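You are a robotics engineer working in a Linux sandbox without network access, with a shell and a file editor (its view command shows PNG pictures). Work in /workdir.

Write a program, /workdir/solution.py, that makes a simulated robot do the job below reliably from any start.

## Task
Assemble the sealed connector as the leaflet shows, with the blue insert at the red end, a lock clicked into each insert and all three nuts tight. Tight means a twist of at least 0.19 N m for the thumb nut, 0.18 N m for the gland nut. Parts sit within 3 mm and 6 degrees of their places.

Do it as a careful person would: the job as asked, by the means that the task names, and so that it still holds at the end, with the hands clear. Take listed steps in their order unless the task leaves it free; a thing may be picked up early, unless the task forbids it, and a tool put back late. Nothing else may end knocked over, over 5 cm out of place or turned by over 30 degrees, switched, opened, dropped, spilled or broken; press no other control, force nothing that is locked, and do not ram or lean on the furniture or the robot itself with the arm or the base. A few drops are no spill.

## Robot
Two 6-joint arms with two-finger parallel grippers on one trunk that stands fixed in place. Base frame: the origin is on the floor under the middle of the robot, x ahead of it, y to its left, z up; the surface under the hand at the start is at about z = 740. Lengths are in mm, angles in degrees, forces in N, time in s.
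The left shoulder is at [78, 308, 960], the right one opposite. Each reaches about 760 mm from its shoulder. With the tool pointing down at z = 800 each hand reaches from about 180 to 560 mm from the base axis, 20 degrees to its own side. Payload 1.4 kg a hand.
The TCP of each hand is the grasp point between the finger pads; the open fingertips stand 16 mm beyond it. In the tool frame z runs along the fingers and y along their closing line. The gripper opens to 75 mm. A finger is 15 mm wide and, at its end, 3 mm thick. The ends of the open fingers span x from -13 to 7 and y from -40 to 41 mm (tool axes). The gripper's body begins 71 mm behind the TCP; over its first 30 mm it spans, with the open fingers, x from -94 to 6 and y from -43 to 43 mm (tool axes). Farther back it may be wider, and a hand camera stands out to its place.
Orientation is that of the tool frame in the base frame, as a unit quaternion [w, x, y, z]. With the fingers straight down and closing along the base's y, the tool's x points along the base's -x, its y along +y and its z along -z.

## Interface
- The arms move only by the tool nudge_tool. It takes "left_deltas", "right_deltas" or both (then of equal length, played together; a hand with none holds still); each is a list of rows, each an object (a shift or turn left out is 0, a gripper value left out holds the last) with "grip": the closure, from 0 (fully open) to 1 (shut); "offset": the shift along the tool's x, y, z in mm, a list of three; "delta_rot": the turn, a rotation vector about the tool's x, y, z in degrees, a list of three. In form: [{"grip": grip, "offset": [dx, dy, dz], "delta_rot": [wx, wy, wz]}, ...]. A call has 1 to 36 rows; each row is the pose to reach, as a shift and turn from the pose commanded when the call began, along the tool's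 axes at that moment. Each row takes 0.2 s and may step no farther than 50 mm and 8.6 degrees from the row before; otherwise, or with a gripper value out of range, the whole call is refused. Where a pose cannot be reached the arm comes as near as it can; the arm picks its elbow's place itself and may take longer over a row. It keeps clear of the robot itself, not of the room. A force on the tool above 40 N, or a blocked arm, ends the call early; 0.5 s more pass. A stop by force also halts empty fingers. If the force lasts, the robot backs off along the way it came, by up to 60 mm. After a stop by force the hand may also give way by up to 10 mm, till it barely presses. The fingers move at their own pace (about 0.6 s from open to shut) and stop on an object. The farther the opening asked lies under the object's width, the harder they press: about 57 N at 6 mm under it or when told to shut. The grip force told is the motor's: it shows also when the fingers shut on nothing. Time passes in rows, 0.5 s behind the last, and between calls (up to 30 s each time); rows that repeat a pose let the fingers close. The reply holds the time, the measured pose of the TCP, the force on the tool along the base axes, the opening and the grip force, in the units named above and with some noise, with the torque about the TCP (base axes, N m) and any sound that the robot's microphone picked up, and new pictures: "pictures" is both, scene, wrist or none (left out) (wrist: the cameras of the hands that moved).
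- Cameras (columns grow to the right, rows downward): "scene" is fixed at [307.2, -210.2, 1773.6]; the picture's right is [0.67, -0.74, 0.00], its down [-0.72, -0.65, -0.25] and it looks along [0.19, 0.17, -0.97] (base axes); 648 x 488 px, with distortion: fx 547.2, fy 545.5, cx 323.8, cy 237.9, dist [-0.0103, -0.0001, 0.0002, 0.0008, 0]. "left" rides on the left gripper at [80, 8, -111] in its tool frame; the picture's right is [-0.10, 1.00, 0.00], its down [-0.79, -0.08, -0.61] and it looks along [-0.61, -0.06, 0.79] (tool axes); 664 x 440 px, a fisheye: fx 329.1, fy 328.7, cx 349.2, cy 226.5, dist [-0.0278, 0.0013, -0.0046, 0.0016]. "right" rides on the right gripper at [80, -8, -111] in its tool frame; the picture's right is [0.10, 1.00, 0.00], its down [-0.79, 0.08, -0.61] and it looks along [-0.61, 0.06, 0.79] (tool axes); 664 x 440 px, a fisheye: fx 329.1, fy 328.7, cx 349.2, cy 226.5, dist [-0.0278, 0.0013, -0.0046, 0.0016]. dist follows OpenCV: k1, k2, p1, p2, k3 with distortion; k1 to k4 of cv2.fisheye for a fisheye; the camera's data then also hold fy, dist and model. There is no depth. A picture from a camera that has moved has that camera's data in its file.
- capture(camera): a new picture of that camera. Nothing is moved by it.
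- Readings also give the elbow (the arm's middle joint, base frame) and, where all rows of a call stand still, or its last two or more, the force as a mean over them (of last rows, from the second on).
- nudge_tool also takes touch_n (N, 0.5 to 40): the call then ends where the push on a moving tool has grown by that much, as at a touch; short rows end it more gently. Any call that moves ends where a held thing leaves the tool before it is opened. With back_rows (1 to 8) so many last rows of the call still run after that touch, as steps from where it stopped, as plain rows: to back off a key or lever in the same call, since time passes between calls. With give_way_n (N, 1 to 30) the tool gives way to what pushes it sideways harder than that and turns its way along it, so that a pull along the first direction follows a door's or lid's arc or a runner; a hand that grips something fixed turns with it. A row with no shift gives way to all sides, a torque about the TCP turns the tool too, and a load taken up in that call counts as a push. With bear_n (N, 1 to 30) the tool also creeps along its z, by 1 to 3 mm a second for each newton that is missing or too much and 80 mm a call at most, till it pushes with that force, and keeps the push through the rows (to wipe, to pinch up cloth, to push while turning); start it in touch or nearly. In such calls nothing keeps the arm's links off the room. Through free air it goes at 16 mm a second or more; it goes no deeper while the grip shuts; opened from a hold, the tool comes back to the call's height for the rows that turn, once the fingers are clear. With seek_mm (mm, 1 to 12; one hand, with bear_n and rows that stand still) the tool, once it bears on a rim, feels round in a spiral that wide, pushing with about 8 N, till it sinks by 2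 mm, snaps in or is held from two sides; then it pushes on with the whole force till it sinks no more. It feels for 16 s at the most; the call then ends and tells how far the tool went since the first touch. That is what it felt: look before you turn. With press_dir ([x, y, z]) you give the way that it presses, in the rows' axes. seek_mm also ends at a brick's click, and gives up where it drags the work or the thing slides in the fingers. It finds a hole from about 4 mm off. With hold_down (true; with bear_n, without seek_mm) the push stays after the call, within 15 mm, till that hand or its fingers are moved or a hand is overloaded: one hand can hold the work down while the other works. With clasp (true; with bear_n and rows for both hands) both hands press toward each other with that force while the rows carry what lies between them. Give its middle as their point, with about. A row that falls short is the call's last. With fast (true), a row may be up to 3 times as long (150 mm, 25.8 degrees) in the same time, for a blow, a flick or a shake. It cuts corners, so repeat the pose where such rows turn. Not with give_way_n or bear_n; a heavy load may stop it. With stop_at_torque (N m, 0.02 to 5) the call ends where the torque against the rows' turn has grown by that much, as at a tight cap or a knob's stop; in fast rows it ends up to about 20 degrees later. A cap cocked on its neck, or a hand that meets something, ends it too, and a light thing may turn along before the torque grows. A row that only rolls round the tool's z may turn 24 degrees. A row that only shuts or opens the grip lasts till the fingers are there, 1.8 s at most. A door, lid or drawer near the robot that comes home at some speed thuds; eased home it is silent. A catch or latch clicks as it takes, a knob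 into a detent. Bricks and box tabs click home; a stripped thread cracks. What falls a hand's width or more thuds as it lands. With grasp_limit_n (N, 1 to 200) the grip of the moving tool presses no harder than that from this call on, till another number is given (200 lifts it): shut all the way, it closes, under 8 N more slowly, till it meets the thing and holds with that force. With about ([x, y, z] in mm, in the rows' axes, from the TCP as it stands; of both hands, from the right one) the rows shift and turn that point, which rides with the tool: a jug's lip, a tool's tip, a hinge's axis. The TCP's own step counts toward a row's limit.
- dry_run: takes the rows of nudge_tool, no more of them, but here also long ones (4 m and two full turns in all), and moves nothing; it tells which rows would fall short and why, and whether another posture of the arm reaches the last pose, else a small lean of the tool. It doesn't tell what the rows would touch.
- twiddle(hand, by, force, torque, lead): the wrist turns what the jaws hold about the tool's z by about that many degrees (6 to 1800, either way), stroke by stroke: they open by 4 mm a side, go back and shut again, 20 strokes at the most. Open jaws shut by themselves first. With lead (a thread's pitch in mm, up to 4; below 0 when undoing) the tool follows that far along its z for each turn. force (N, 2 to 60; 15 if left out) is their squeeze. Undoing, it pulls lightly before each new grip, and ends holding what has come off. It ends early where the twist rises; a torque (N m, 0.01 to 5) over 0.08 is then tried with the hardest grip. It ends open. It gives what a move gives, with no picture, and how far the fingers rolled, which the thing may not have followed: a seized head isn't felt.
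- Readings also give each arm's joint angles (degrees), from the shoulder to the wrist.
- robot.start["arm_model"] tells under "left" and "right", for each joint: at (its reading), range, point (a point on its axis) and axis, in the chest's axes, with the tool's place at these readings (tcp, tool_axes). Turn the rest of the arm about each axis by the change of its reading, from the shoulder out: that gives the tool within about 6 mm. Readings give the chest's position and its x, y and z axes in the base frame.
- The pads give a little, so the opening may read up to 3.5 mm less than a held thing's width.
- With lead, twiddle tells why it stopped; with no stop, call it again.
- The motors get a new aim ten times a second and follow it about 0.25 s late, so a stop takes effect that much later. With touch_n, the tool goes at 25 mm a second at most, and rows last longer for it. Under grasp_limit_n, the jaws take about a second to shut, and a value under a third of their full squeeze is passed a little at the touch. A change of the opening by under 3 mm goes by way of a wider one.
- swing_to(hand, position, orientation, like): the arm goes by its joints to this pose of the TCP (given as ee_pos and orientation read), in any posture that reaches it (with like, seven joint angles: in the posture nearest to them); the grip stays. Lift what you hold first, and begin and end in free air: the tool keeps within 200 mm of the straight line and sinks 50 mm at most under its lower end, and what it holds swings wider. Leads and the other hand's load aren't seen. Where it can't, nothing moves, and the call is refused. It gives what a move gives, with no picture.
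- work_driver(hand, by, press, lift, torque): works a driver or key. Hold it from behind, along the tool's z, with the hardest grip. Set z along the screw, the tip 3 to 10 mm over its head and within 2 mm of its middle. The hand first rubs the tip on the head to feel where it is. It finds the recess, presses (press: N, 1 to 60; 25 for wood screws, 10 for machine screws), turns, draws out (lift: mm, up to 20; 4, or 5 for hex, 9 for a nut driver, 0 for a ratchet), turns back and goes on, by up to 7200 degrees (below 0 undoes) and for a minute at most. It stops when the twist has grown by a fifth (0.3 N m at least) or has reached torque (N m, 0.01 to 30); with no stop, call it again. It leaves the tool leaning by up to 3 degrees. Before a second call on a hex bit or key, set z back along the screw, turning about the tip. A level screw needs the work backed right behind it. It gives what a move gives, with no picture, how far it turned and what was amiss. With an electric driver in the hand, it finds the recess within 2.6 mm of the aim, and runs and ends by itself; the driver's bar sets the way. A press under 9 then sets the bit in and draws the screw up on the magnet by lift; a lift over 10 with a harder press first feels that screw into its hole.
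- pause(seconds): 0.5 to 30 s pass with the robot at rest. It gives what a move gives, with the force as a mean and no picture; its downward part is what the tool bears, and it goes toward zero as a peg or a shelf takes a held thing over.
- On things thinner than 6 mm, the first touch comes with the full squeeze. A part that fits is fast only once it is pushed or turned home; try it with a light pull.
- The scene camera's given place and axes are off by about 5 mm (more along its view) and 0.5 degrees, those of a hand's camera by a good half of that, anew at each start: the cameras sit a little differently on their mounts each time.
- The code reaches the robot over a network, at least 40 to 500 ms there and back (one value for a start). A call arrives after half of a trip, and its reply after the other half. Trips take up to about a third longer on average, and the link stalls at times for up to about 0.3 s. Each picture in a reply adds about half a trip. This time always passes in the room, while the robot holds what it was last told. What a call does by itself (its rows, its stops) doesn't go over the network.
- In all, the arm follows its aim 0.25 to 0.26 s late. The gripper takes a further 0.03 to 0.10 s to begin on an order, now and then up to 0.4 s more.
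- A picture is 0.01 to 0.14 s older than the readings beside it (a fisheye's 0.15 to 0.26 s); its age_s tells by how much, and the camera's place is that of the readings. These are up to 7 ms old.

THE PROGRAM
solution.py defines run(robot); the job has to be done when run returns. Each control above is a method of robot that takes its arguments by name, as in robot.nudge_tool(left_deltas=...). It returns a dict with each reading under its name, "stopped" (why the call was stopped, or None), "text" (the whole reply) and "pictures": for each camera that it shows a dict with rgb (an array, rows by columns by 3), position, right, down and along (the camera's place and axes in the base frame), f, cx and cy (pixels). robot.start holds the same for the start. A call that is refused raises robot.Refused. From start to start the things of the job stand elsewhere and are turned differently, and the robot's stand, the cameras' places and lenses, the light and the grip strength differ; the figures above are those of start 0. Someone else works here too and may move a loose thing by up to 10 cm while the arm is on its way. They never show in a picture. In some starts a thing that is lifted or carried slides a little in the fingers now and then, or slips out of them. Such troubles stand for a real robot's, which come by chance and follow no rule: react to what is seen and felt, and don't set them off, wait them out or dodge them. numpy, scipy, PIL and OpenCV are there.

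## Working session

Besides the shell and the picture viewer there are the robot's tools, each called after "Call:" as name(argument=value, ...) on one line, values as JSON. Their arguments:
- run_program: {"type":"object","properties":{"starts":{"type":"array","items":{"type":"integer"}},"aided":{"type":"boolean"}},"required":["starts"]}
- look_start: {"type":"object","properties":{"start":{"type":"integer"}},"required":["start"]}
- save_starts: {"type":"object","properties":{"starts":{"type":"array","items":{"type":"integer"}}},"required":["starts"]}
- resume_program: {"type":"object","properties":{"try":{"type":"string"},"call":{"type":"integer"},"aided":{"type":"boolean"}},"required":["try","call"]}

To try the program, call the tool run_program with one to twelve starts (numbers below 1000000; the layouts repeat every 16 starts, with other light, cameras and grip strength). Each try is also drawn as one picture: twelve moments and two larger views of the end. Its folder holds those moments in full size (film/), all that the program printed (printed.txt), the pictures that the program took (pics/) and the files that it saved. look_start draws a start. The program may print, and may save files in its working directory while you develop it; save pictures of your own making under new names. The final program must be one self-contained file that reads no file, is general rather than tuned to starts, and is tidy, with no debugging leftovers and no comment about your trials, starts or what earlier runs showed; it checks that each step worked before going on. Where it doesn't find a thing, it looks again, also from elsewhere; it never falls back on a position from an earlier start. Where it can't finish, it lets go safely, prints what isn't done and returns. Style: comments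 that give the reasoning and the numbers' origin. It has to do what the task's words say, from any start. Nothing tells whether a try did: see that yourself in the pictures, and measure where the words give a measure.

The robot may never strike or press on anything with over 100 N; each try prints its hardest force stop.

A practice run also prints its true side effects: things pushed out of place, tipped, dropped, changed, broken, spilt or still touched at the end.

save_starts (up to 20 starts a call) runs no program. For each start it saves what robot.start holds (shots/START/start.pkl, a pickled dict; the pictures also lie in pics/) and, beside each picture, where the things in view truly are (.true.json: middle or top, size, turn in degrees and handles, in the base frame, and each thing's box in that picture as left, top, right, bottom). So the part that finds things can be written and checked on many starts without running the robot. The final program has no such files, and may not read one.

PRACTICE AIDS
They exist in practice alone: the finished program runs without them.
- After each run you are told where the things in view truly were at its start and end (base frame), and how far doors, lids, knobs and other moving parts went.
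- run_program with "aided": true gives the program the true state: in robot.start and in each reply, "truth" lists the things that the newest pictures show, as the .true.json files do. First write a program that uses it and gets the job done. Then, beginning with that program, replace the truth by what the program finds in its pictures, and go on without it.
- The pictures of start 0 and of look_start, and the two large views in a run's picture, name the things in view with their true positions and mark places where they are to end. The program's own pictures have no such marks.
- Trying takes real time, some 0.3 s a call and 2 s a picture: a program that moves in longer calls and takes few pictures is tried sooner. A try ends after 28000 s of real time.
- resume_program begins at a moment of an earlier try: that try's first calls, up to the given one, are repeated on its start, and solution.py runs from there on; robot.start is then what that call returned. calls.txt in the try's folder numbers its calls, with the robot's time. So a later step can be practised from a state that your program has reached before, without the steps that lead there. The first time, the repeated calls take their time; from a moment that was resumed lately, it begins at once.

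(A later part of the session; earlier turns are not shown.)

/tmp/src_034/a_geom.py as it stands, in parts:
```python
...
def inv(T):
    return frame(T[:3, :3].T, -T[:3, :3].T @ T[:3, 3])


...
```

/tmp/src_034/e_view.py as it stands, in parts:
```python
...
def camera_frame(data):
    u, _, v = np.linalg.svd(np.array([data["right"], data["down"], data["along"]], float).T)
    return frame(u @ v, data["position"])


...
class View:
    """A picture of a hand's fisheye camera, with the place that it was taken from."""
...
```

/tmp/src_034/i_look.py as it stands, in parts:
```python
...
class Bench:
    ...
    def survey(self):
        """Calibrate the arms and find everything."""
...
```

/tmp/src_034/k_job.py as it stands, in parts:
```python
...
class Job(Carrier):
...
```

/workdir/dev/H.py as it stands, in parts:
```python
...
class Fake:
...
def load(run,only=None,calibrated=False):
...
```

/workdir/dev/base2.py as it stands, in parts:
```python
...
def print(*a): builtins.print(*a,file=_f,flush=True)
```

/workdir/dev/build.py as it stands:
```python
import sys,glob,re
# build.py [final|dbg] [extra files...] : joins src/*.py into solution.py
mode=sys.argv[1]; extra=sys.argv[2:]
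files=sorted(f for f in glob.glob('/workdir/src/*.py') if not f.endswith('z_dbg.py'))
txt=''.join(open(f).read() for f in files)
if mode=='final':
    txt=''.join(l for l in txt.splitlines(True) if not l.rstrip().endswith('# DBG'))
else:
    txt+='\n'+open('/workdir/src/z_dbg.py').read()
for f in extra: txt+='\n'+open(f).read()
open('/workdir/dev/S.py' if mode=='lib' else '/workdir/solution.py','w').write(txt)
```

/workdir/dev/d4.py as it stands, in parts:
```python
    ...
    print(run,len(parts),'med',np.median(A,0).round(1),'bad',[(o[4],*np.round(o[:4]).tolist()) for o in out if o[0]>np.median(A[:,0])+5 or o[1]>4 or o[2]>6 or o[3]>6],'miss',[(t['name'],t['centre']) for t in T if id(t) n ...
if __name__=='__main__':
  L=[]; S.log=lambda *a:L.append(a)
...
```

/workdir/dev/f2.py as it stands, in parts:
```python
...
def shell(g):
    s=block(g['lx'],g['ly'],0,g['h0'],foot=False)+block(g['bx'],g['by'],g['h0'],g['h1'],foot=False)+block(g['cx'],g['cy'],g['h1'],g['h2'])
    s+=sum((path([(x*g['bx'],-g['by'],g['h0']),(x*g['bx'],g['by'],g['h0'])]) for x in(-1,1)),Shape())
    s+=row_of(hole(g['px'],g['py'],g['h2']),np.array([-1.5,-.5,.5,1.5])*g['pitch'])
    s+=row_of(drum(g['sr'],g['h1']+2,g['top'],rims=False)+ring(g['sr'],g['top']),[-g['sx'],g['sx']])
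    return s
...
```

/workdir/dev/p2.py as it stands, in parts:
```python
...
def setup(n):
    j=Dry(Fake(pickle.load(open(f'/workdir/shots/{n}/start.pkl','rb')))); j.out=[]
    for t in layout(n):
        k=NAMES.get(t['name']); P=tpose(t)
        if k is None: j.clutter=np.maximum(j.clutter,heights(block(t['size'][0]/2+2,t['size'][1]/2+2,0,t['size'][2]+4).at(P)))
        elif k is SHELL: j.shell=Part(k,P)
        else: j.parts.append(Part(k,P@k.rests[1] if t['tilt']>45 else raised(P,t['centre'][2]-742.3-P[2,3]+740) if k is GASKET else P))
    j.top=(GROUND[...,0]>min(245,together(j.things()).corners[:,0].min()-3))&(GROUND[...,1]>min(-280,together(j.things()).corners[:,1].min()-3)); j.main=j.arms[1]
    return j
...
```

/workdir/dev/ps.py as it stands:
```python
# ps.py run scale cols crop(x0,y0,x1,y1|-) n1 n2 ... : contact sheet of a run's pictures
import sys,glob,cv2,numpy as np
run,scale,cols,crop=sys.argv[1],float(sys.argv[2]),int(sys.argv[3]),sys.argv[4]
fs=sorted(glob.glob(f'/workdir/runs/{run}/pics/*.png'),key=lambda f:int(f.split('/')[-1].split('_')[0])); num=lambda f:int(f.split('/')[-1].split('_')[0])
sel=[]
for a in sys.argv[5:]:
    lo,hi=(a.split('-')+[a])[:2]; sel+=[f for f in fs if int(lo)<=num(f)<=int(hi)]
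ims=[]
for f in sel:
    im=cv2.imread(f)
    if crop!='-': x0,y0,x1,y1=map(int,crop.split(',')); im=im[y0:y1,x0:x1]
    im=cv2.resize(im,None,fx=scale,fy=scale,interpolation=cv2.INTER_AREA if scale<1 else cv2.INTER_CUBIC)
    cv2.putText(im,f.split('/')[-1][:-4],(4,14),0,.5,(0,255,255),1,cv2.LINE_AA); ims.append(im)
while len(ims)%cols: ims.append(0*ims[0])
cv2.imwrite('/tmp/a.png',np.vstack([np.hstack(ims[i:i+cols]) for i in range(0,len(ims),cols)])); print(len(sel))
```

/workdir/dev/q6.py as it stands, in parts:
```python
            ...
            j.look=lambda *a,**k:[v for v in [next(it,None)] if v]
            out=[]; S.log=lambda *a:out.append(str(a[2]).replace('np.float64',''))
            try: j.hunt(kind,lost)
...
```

View /tmp/a.png

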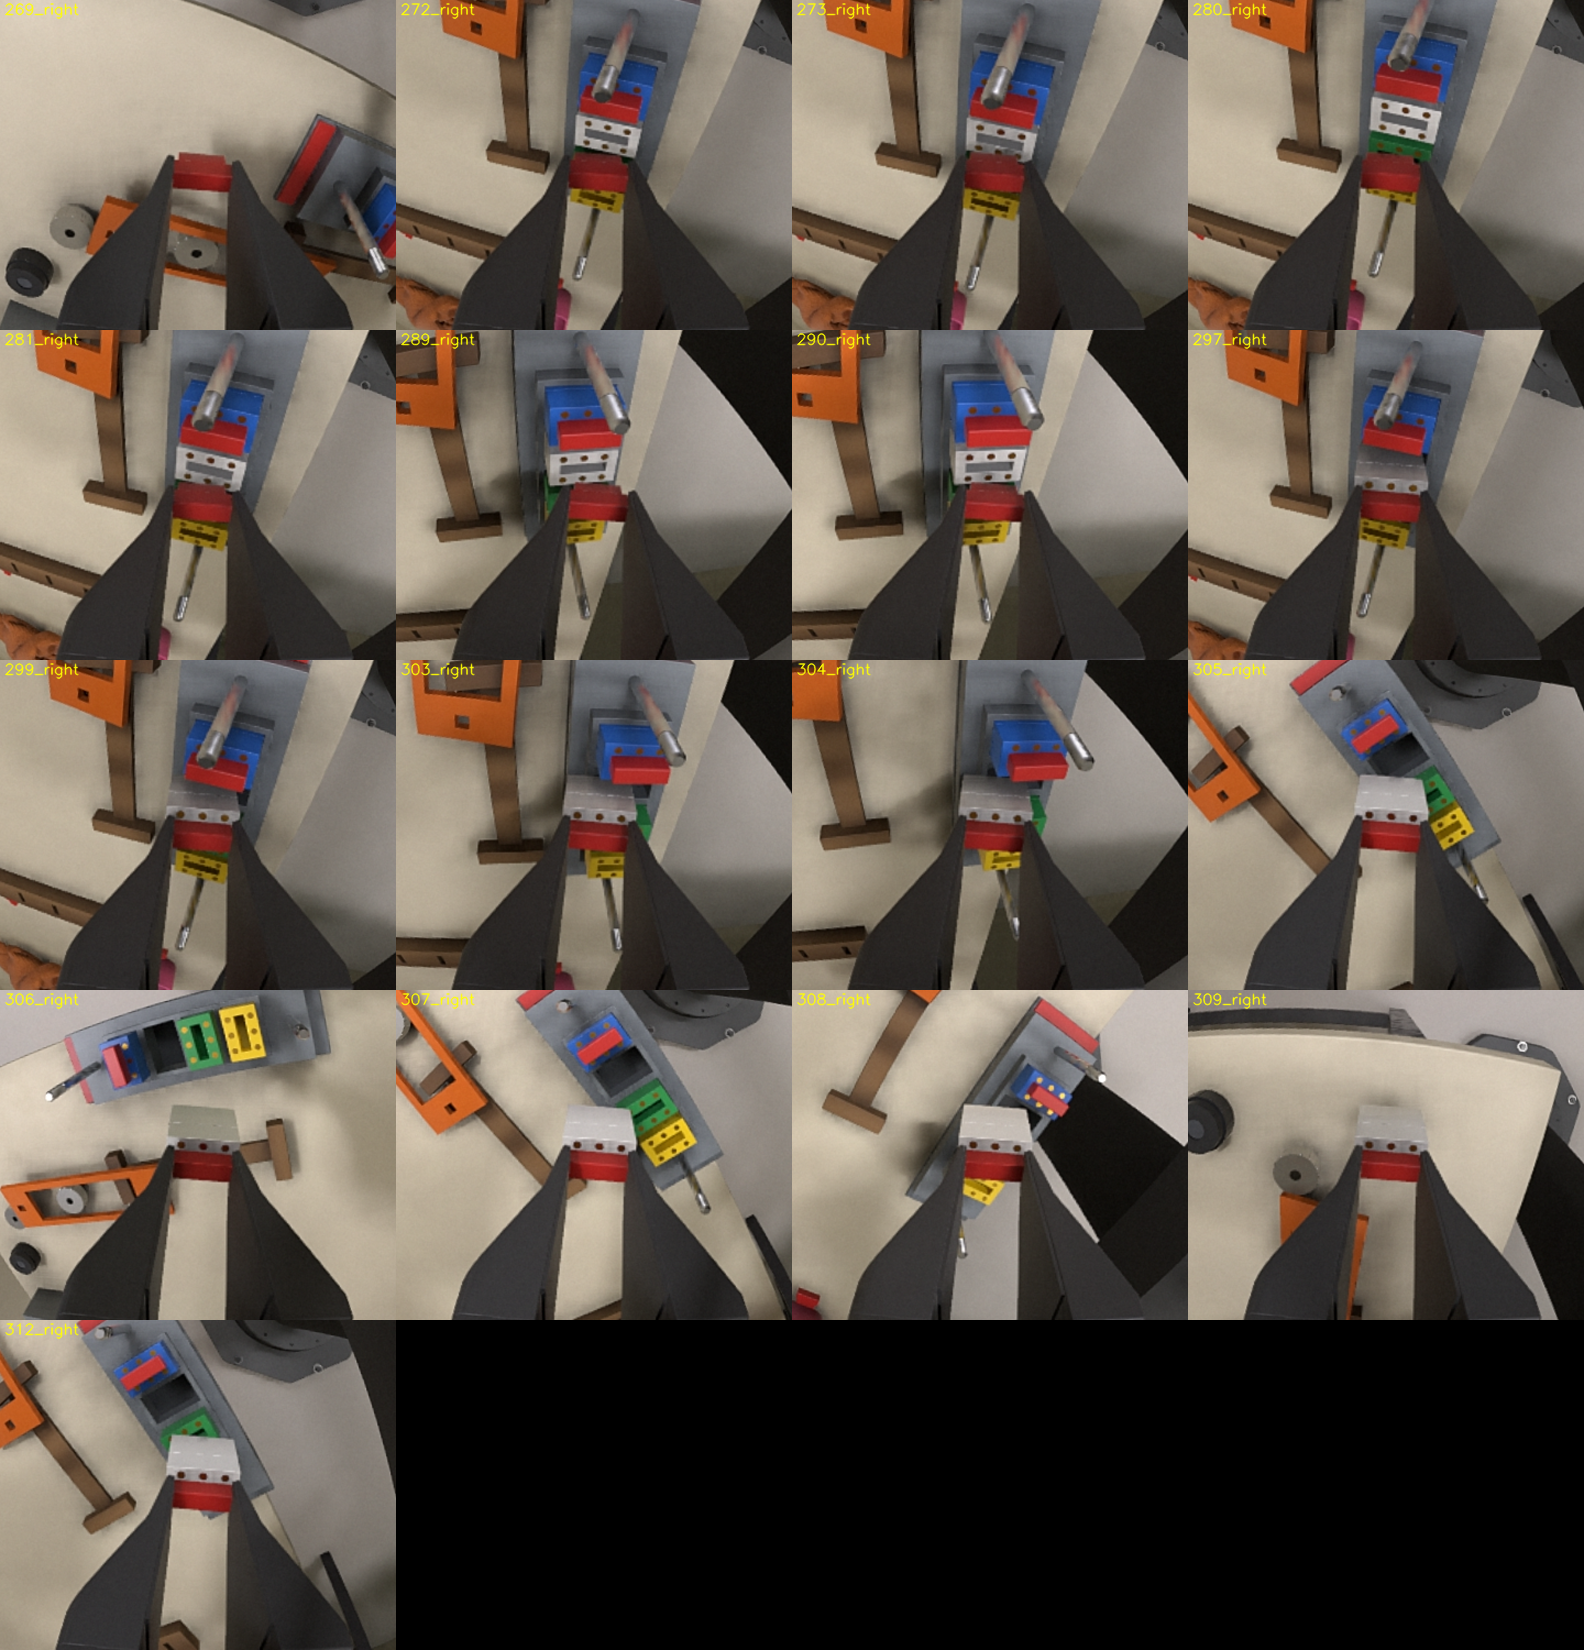

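```bash
cd /workdir/runs; for s in 49 59 57 56 61; do echo == $s; ls 034_start$s/pics | grep png | sed 's/.png//; s/_left/L/; s/_right/R/' | sort -n | tr '\n' ' '; echo; done | cut -c1-1700; cd ../dev; python ps.py 034_start49 0.42 7 - 36-125
```

```text
== 49
000L 000R 000_scene 002L 004L 005L 007L 008L 009L 014R 015R 017R 018R 019R 021R 022R 024R 025R 027R 033L 034L 035L 037L 041R 048R 049R 057R 058R 065R 066R 070R 071R 073R 074R 075R 077R 080L 081L 082L 083L 084L 086L 089R 090R 091R 093R 094R 095R 096R 103R 104R 112R 115L 116L 117L 119L 120L 127L 128L 135L 139R 145R 147R 149R 163R 166R 169L 170L 172L 176R 182R 185R 186R 201R 203L 210L 211L 218L 222R 229R 232R 233R 246R 249L 255L 258L 259L 276L 278L 284L 285L 293L 297R 303R 306R 307R 321R 323L 329L 330L 338L 342R 348R 351R 352R 365R 367L 373L 374L 381L 386R 392R 393R 394R 395R 396R 397R 398R 405R 408R 409R 421R 423L 429L 432L 439L 442R 443R 444R 445R 447R 453R 456R 457R 469R 470R 476R 477R 478R 499R 500R 506R 508R 509R 529R 530R 536R 537R 538R 539R 540R 541R 542R 544R 546L 547L 548L 549L 550L 551L 554R 555R 556R 557R 558R 559R 561R 567R 568R 569R 578R 579R 581R 582R 583R 585R 595R 597R 606R 607R 613R 614R 615R 624R 625R 626R 627R 638R 646R 654R 662R 670R 678R 685R 694R 702R 709R 717R 724R 733R 767R 771L 777L 779L 789L 792R 794R 795R 796R 797R 803R 804R 805R 814R 816R 817R 818R 828R 836R 843R 851R 858R 868R 876R 883R 890R 898R 906R 914R 922R 977R 1023R 1024R 1030R 1031R 1032R 1042R 1043R 1044R 1045R 1055R 1064R 1072R 1080R 1087R 1095R 1121R 
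== 59
000L 000R 000_scene 002L 004L 005L 007L 008L 009L 014R 015R 017R 018R 020R 021R 022R 024R 025R 027R 031L 033L 034L 036L 041R 048R 050R 059R 062R 068R 072R 073R 088R 089R 096R 100R 101R 116R 120L 127L 128L 136L 140R 147R 149R 150R 165R 168R 174R 177R 178R 194R 195R 201R 203R 204R 218R 219R 226R 228R 229R 243R 248L 254L 255L 262L 266R 272R 274R 275R 289R 292L 299L 300L 307L 308L 309L 310L 311L 322L 323L 330L 331L 340L 342L 343L 344L 345L 346L 351R 360R 361R 368R 369R 378R 381R 382R 383R 384R 385R 394R 396R 403R 405R 412R 415R 416R 429R 430R 437R 438R 439R 451R 453R 460R 462R 463R 484R 486R 492R 493R 494R 504R 505R 516R 518R 519R 520R 532R 540R 548R 556R 565R 572R 579R 588R 596R 603R 612R 620R 628R 656R 658R 664R 665R 666R 676R 677R 679R 680R 690R 699R 706R 715R 723R 731R 738R 746R 755R 762R 769R 778R 785R 811R 812R 818R 819R 820R 830R 832R 833R 834R 847R 854R 862R 869R 877R 886R 909R 
== 57
000L 000R 000_scene 002L 004L 005L 007L 008L 009L 014R 015R 017R 018R 020R 021R 022R 024R 025R 027R 033L 034L 036L 037L 042R 049R 052R 060R 061R 068R 069R 077R 078R 085R 086R 095R 096R 103R 105R 107R 122R 126L 132L 133L 141L 146R 152R 154R 155R 170R 173L 180L 181L 189L 194R 200R 202R 203R 217R 218R 225R 227R 228R 242R 245L 252L 253L 260L 265R 271R 273R 274R 287R 290L 296L 297L 305L 309R 315R 318R 319R 331R 333L 340L 341L 348L 350L 351L 352L 354L 356L 357L 358L 359L 366L 368L 375L 379R 385R 388R 389R 402R 403R 413R 414R 415R 416R 417R 418R 429R 431R 432R 440R 441R 449R 453L 460L 462L 472L 474L 475L 476L 480R 489R 490R 498R 502L 511L 513L 525L 528R 534R 536R 537R 550R 551R 559R 560R 561R 573R 574R 580R 583R 584R 600R 601R 607R 610R 611R 622R 623R 624R 625R 635R 645R 652R 660R 667R 675R 684R 692R 699R 707R 715R 723R 731R 756R 758R 764R 765R 766R 777R 778R 779R 780R 791R 800R 808R 815R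 823R 831R 839R 848R 855R 862R 871R 878R 886R 912R 914R 920R 921R 922R 931R 933R 934R 935R 946R 954R 961R 969R 978R 986R 1012R 
== 56
000L 000R 000_scene 002L 004L 005L 007L 008L 009L 014R 015R 017R 018R 019R 021R 022R 024R 025R 027R 033L 034L 036L 037L 043R 046R 047R 048R 050R 057R 058R 069R 073L 079L 083L 084L 100L 106R 112R 114R 116R 129R 131L 138L 140L 148L 151R 158R 160R 161R 175R 177R 184R 187R 188R 203R 206R 212R 214R 215R 227R 229L 235L 237L 244L 247R 254R 256R 257R 270R 272L 278L 279L 287L 290R 296R 300R 301R 313R 315L 322L 324L 331L 334R 341R 344R 345R 352R 353R 361R 362R 369R 370R 378R 379R 386R 387R 395R 396R 403R 404R 410R 411R 419R 420R 426R 427R 435R 436R 443R 444R 452R 453R 459R 461R 462R 476R 477R 484R 485R 486R 500R 501R 507R 508R 509R 519R 520R 539R 540R 546R 547R 548R 558R 559R 560R 561R 571R 579R 588R 596R 603R 611R 619R 627R 634R 642R 651R 659R 666R 691R 693R 694R 695R 696R 697R 703R 704R 705R 717R 718R 719R 720R 731R 739R 747R 755R 763R 771R 778R 786R 795R 803R 810R 818R 825R 882R 904R 905R 912R 914R 915R 923R 924R 925R 926R 937R 945R 953R 962R 969R 976R 1001R 
== 61
000L 000R 000_scene 002L 004L 005L 007L 008L 010L 014R 015R 017R 018R 020R 021R 023R 025R 026R 028R 034L 035L 037L 038L 043R 050R 053R 062R 063R 070R 071R 082R 083R 090R 091R 103R 106L 113L 115L 124L 129R 135R 138R 139R 154R 157R 163R 165R 166R 182R 183R 189R 190R 200R 201R 208R 210R 211R 225R 227L 234L 237L 238L 254L 256L 263L 266L 267L 282L 285L 287L 288L 290L 291L 297L 302L 303L 317L 320L 321L 322L 323L 324L 330L 334L 335L 349L 352L 358L 361L 362L 377L 381R 387R 388R 389R 400R 401R 414R 415R 416R 417R 423R 424R 425R 436R 437R 449R 450R 466R 467R 474R 475R 476R 487R 488R 489R 490R 502R 511R 518R 526R 535R 542R 549R 558R 566R 573R 582R 590R 597R 626R 627R 633R 634R 635R 644R 645R 647R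 648R 658R 666R 673R 682R 690R 698R 705R 714R 721R 729R 737R 746R 753R 778R 781R 787R 789R 790R 800R 801R 802R 803R 814R 823R 830R 838R 846R 853R 881R 
35
```

View /workdir/runs/034_start49/film.png

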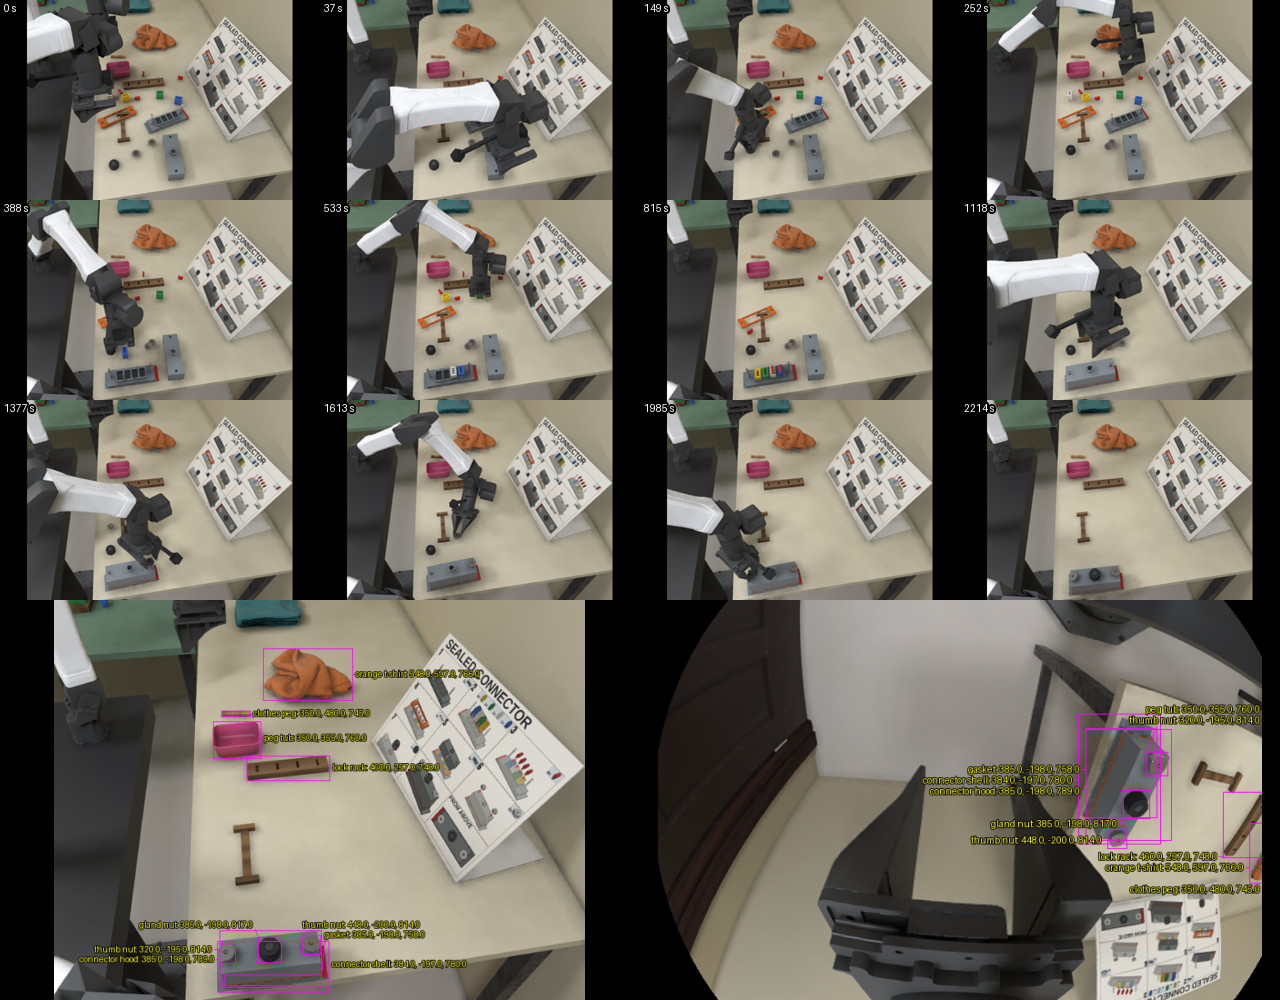

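View /tmp/a.png

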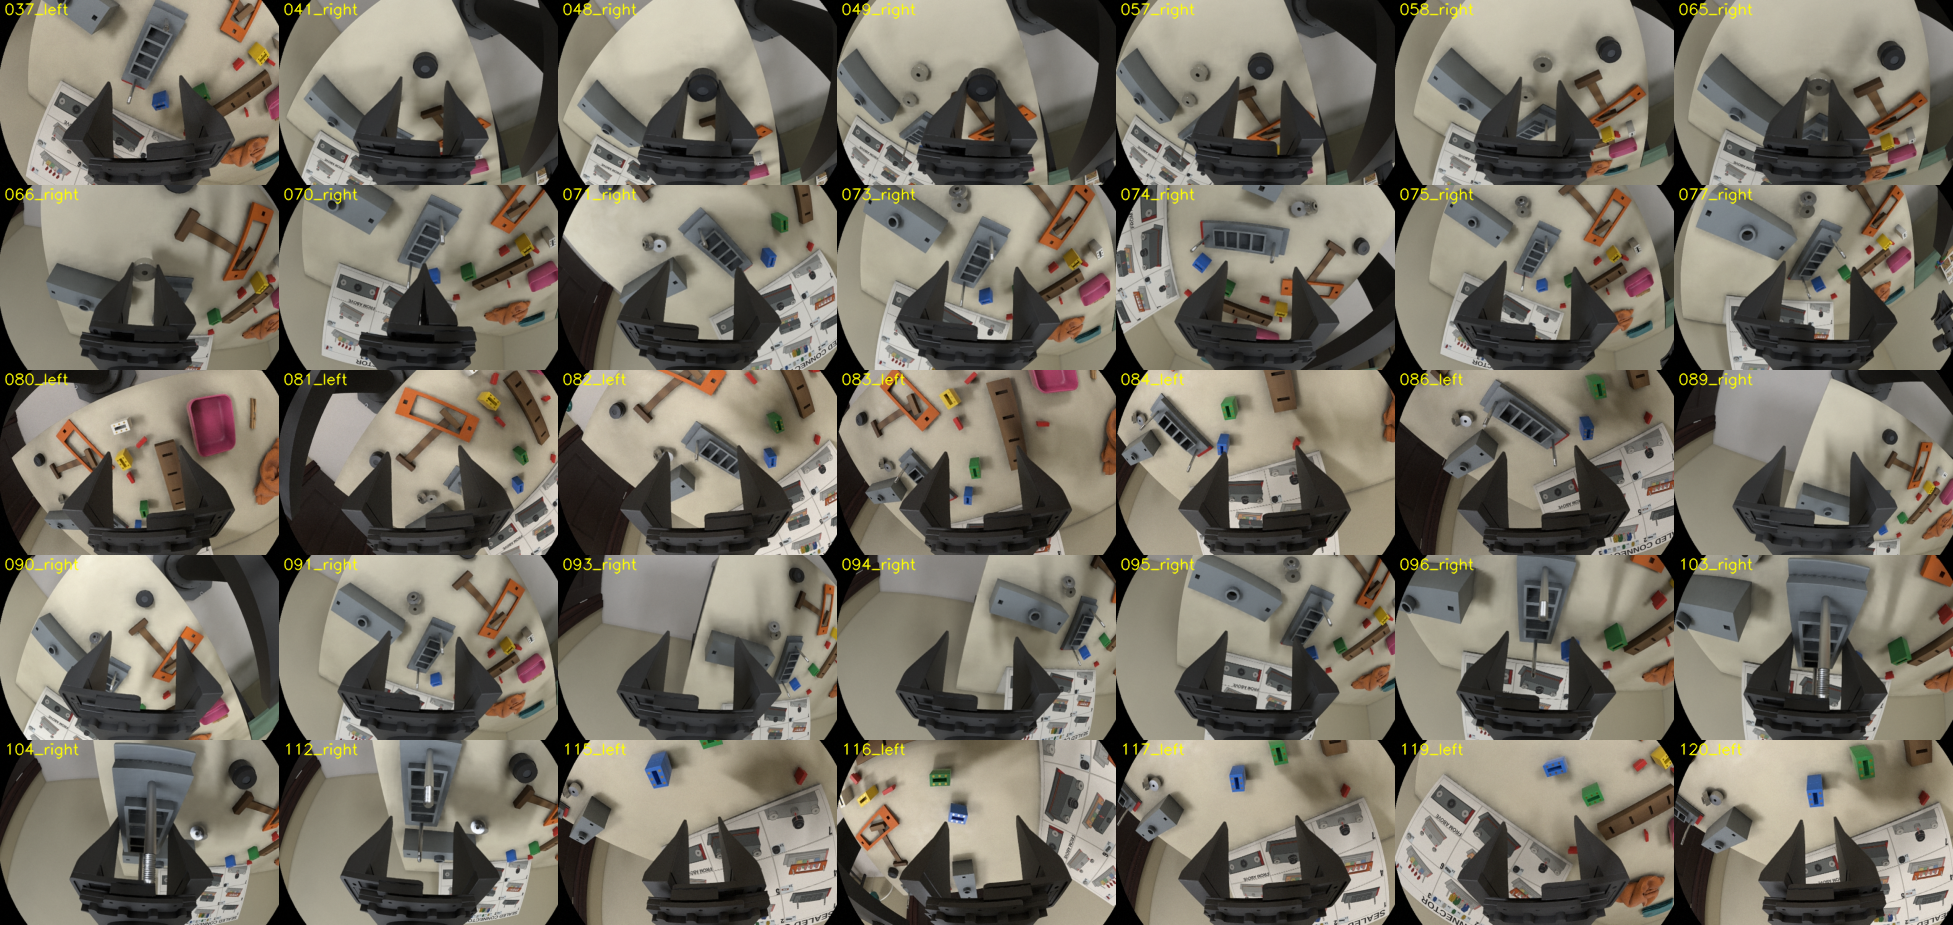

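Call:
save_starts(starts=[49,52,59,57,56,61,58,62,51,48,63,53])

```text
shots/49: start.pkl, pics/000_scene.true.json, pics/000_right.true.json, pics/000_left.true.json
shots/52: start.pkl, pics/000_scene.true.json, pics/000_right.true.json, pics/000_left.true.json
shots/59: start.pkl, pics/000_scene.true.json, pics/000_right.true.json, pics/000_left.true.json
shots/57: start.pkl, pics/000_scene.true.json, pics/000_right.true.json, pics/000_left.true.json
shots/56: start.pkl, pics/000_scene.true.json, pics/000_right.true.json, pics/000_left.true.json
shots/61: start.pkl, pics/000_scene.true.json, pics/000_right.true.json, pics/000_left.true.json
shots/58: start.pkl, pics/000_scene.true.json, pics/000_right.true.json, pics/000_left.true.json
shots/62: start.pkl, pics/000_scene.true.json, pics/000_right.true.json, pics/000_left.true.json
shots/51: start.pkl, pics/000_scene.true.json, pics/000_right.true.json, pics/000_left.true.json
shots/48: start.pkl, pics/000_scene.true.json, pics/000_right.true.json, pics/000_left.true.json
shots/63: start.pkl, pics/000_scene.true.json, pics/000_right.true.json, pics/000_left.true.json
shots/53: start.pkl, pics/000_scene.true.json, pics/000_right.true.json, pics/000_left.true.json
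```

```bash
cd /workdir/dev; cat > F.py <<'EOF'
# pictures of a run of the tidy build as Views
from H import *
import json
def fnum(f): return int(f.split('/')[-1].split('_')[0])
def files(run): return sorted((f for f in glob.glob(f'/workdir/runs/{run}/pics/*.png') if fnum(f)),key=fnum)
def fjob(run):
    n=int(run.split('start')[1]); j=Job(Fake(pickle.load(open(f'/workdir/shots/{n}/start.pkl','rb'))))
    j.mount0={a.side:a.mount.copy() for a in j.arms}; return j
def fview(j,f,opening=75.0):
    side=f.split('_')[-1][:-4]; a=[a for a in j.arms if a.side==side][0]
    d=json.load(open(f[:-4]+'.json')); d['rgb']=cv2.imread(f)[...,::-1].copy()
    a.reading=camera_frame(d)@inv(j.mount0[side]); a.opening=opening
    v=View(d,a); v.num=fnum(f); return v
def fsurvey(run,log=True):
    j=fjob(run); fs=iter(files(run)); j.views=[]
    def look(arm,*a,**k):
        f=next(fs); v=fview(j,f); j.views.append(v); return [v]
    j.look=look
    allf=files(run); sides=[f.split('_')[-1][0] for f in allf]
    def circle(arm,point):
        i=len(j.views); out=[]
        while sides[i+len(out)]==arm.side[0] and len(out)<4: out+=look(arm)
        return out
    j.circle=circle
    S.log=(lambda *a:print(*[str(x).replace('np.float64','') for x in a])) if log else (lambda *a:0); S.truth=lambda *a:''
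    j.survey(); return j
if __name__=='__main__':
    for run in sys.argv[1:]:
        j=fsurvey(run); print(run,j.main.side,[v.num for v in j.views])
        pickle.dump(dict(shell=j.shell.pose,parts=[(p.kind.name,p.pose) for p in j.parts],clutter=j.clutter,top=j.top,main=j.main.side,errors=[a.errors for a in j.arms],mount=[a.mount for a in j.arms],colour=[a.table_colour for a in j.arms],n=len(j.views)),open(f'/tmp/sv_{run}.pkl','wb'))
EOF
export OMP_NUM_THREADS=1; time python F.py 034_start49
```

```text
MOUNT 0.94 [-0.6 -2.1 -1.7  0.3 -0.   0. ]
MOUNT 0.97 [-5.3 -0.7  4.2 -0.1  0.1  0.1]
FOUND hood [((0.93), 512.0, -130.0, 741.0, 0)]
FOUND blue insert [((0.98), 587.0, 123.0, 740.0, 0)]
FOUND white insert [((0.81), 303.0, 195.0, 740.0, 0), ((0.34), 721.0, 62.0, 740.0, 1)]
FOUND green insert [((0.98), 515.0, 168.0, 740.0, 0)]
FOUND yellow insert [((0.99), 369.0, 173.0, 740.0, 1)]
FOUND gland nut [((0.81), 309.0, -123.0, 740.0, 0), ((0.38), 452.0, -58.0, 737.0, 0)]
FOUND gasket [((0.97), 328.0, 88.0, 744.0, 6)]
FOUND thumb nut [((0.91), 388.0, -93.0, 740.0, 0), ((0.85), 450.0, -57.0, 740.0, 0), ((0.52), 306.0, 222.0, 739.0, 0)]
FOUND lock [((0.93), 461.0, 319.0, 741.0, 0), ((0.82), 347.0, 217.0, 740.0, 0), ((0.82), 418.0, 168.0, 741.0, 0), ((0.78), 628.0, 268.0, 742.0, 0), ((0.44), 337.0, 230.0, 736.0, 90)]
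034_start49 right [2, 4, 5, 7, 8, 9, 14, 15, 17, 18, 19, 21, 22, 24, 25, 27, 33, 34, 35, 37]
real	1m5.011s
user	1m4.501s
sys	0m1.351s
```

```bash
cd /workdir/dev; python ps.py 034_start49 1.3 3 120,0,580,330 57-73; python - <<'EOF'
import json,glob
for n in (49,57,58,65,66,70):
    f=glob.glob(f'/workdir/runs/034_start49/pics/{n:03d}_*.json')[0]; d=json.load(open(f)); print(n,d['position'],d['along'],d['right'])
EOF
sed -n 30,62p ../runs/034_start49/calls.txt | tr '\n' ';'
```

```text
7
49 [259.4, -140.9, 898.5] [0.3127, 0.6381, -0.7037] [-0.8931, 0.4496, 0.0108]
57 [258.2, -138.8, 901.9] [0.3065, 0.6255, -0.7175] [-0.8966, 0.4428, 0.003]
58 [325.6, -172.0, 898.7] [0.4811, 0.5944, -0.6443] [-0.7812, 0.6241, -0.0075]
65 [328.4, -167.5, 880.7] [0.4631, 0.5923, -0.6593] [-0.7858, 0.6184, 0.0036]
66 [305.4, -89.8, 896.1] [0.7136, 0.2539, -0.6528] [-0.3173, 0.948, 0.0219]
70 [391.1, -60.4, 942.6] [0.6667, 0.5437, -0.5098] [-0.6331, 0.7741, -0.0024]
30 138.7 s nudge_tool;31 139.7 s nudge_tool;32 141.1 s nudge_tool;33 142.1 s nudge_tool;34 143.1 s nudge_tool;35 144.5 s nudge_tool;36 146.8 s nudge_tool;37 148.2 s nudge_tool;38 149.4 s nudge_tool;39 150.4 s nudge_tool;40 152.2 s nudge_tool;41 153.2 s nudge_tool;42 154.2 s nudge_tool;43 155.8 s nudge_tool;44 164.6 s nudge_tool;45 165.7 s nudge_tool;46 166.9 s nudge_tool;47 168.1 s nudge_tool;48 169.1 s nudge_tool;49 170.1 s nudge_tool;50 171.5 s nudge_tool;51 174.2 s nudge_tool;52 175.6 s nudge_tool;53 176.4 s nudge_tool;54 179.3 s nudge_tool;55 183.6 s nudge_tool;56 187.5 s nudge_tool;57 191.3 s nudge_tool;58 211.6 s nudge_tool;59 214.0 s nudge_tool;60 238.9 s nudge_tool;61 242.0 s nudge_tool;62 244.8 s nudge_tool;
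```

View /tmp/a.png

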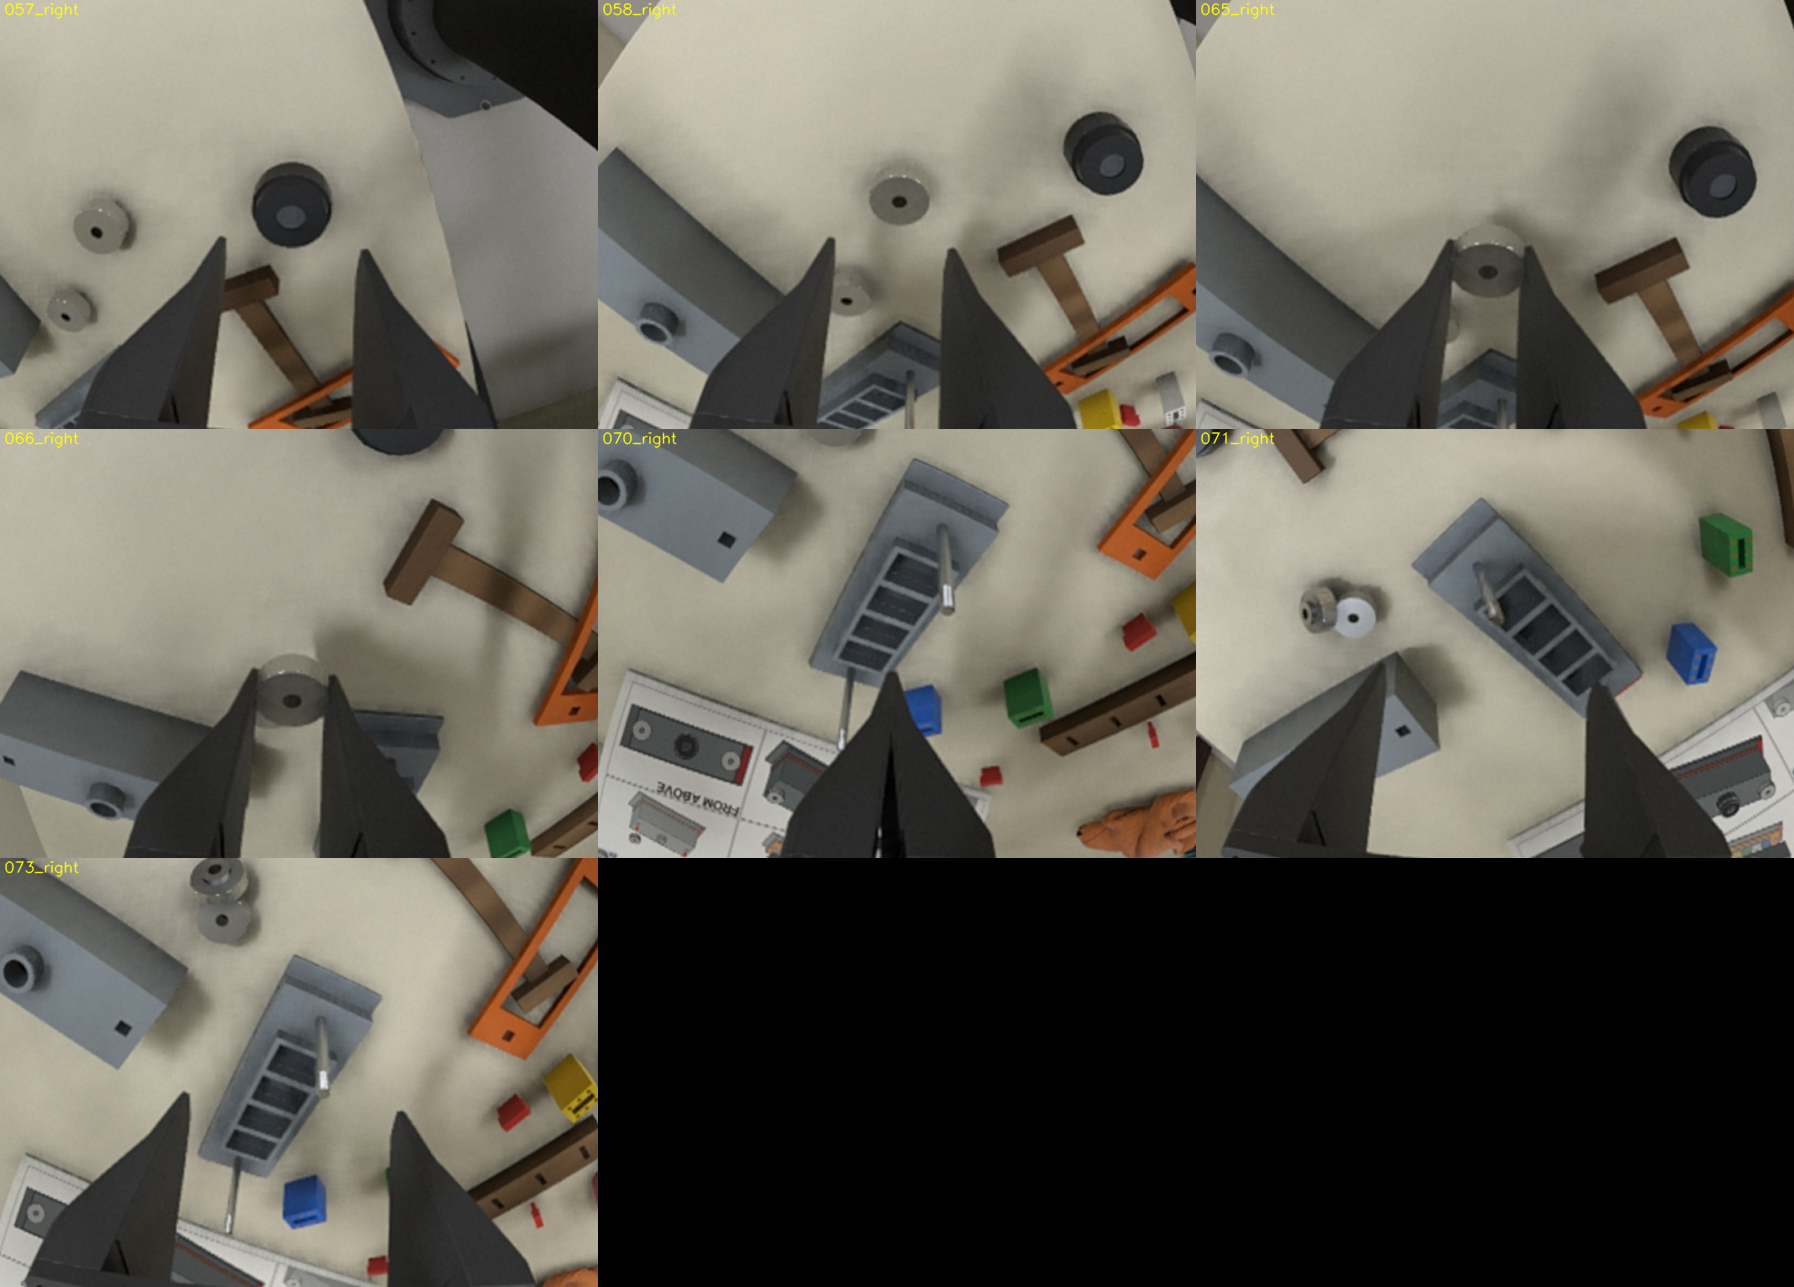

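```bash
cd /workdir/dev; python ps.py 034_start49 0.8 7 190,60,510,330 606-638 733-828
```

```text
29
```

View /tmp/a.png

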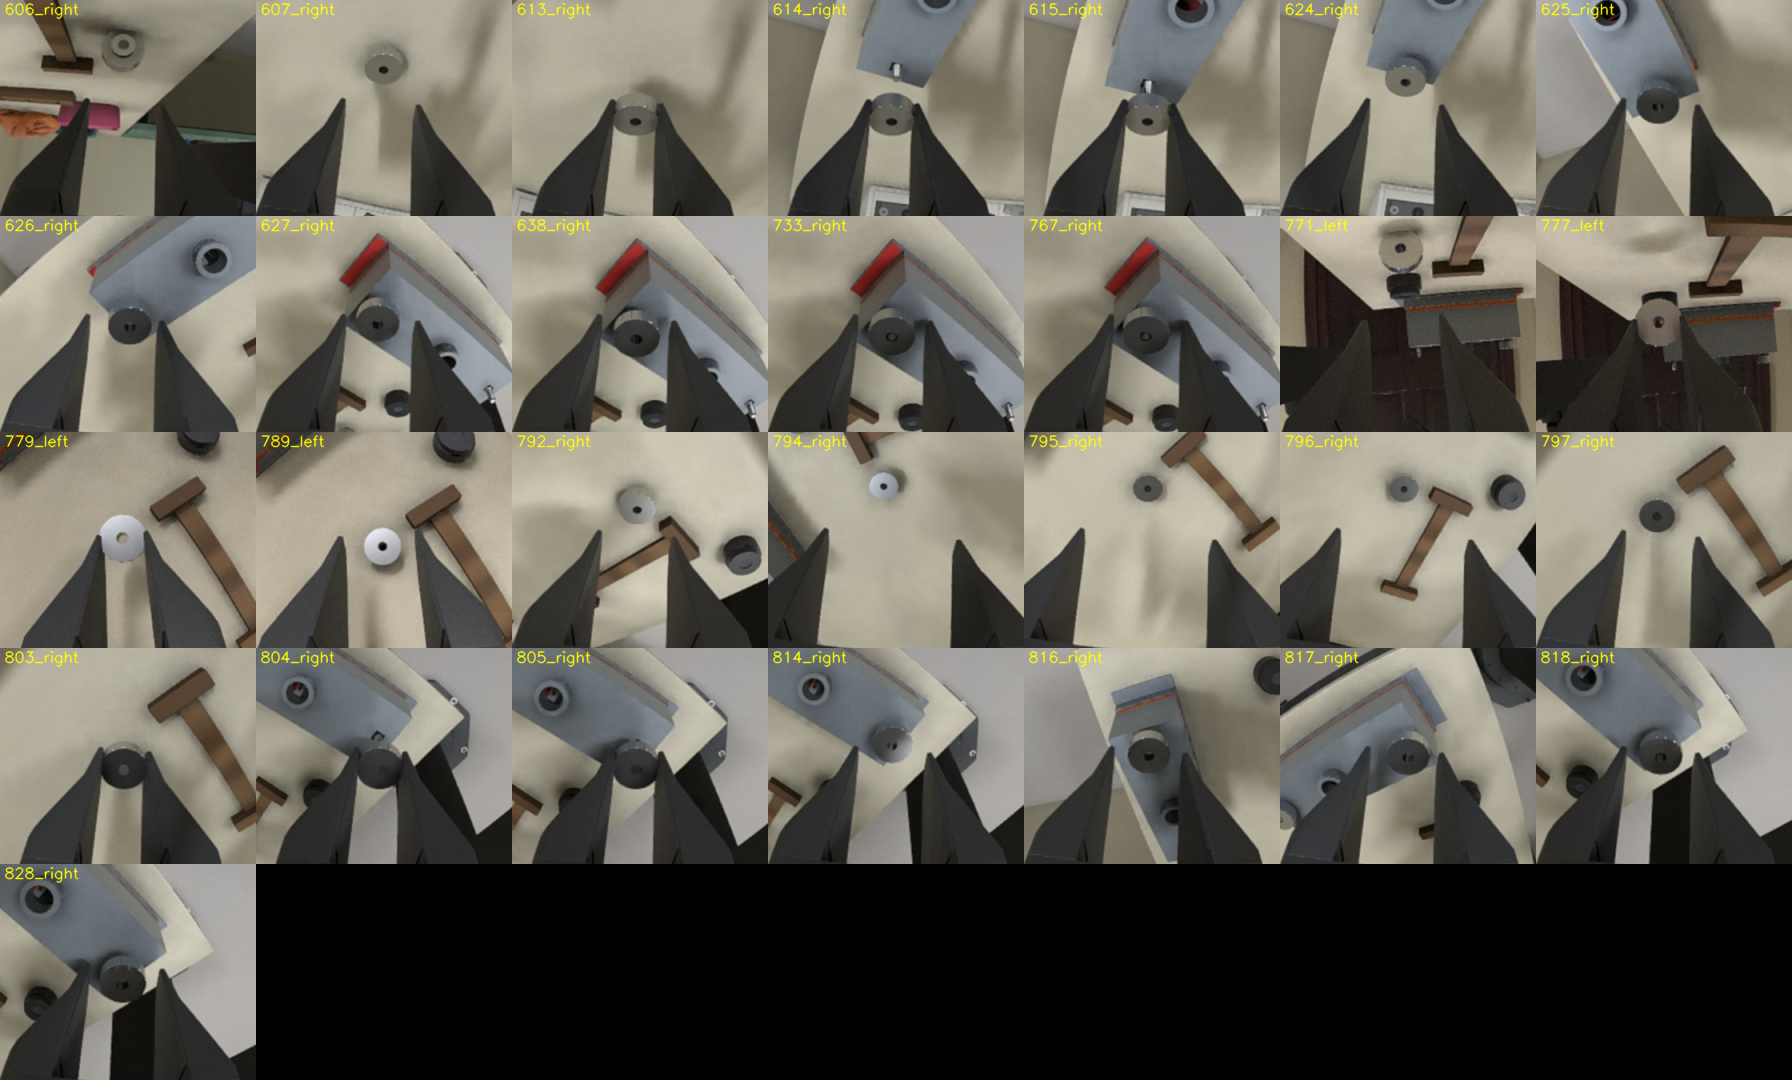

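```bash
cd /workdir/dev; python ps.py 034_start49 0.8 7 190,40,510,310 529-542 554-606
```

```text
28
```

View /tmp/a.png

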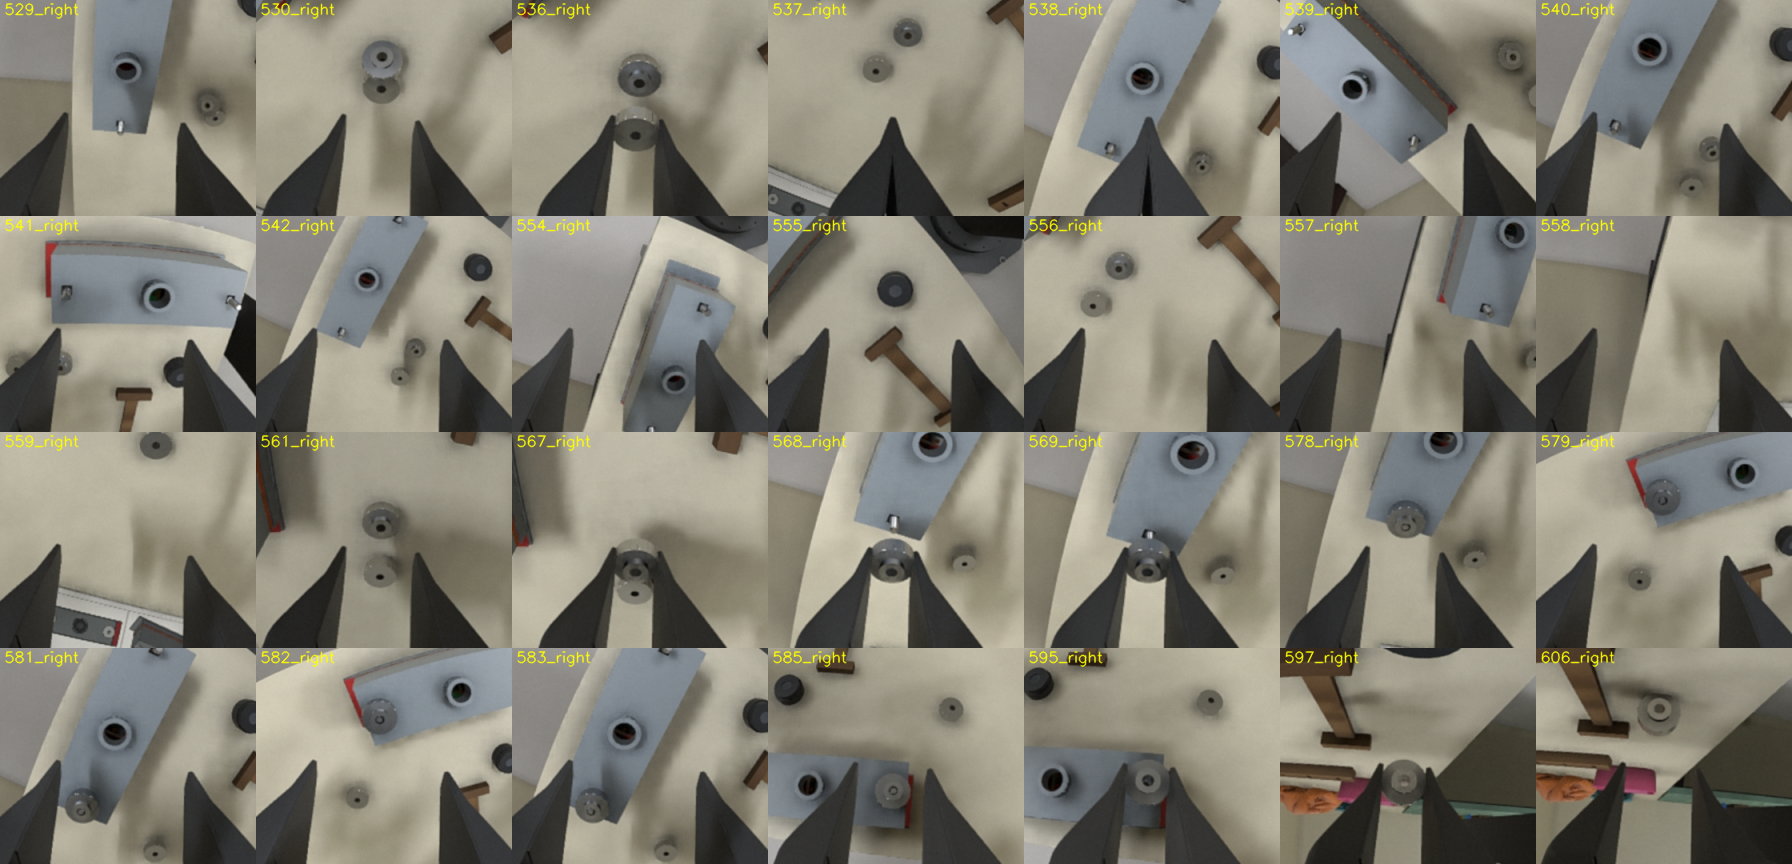

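```bash
cd /workdir/dev; python ps.py 034_start56 0.9 8 220,70,480,330 334-462; cp /tmp/a.png /tmp/b.png; python ps.py 034_start57 0.6 8 150,30,550,330 333-375 402-418 449-528
```

```text
33
40
```

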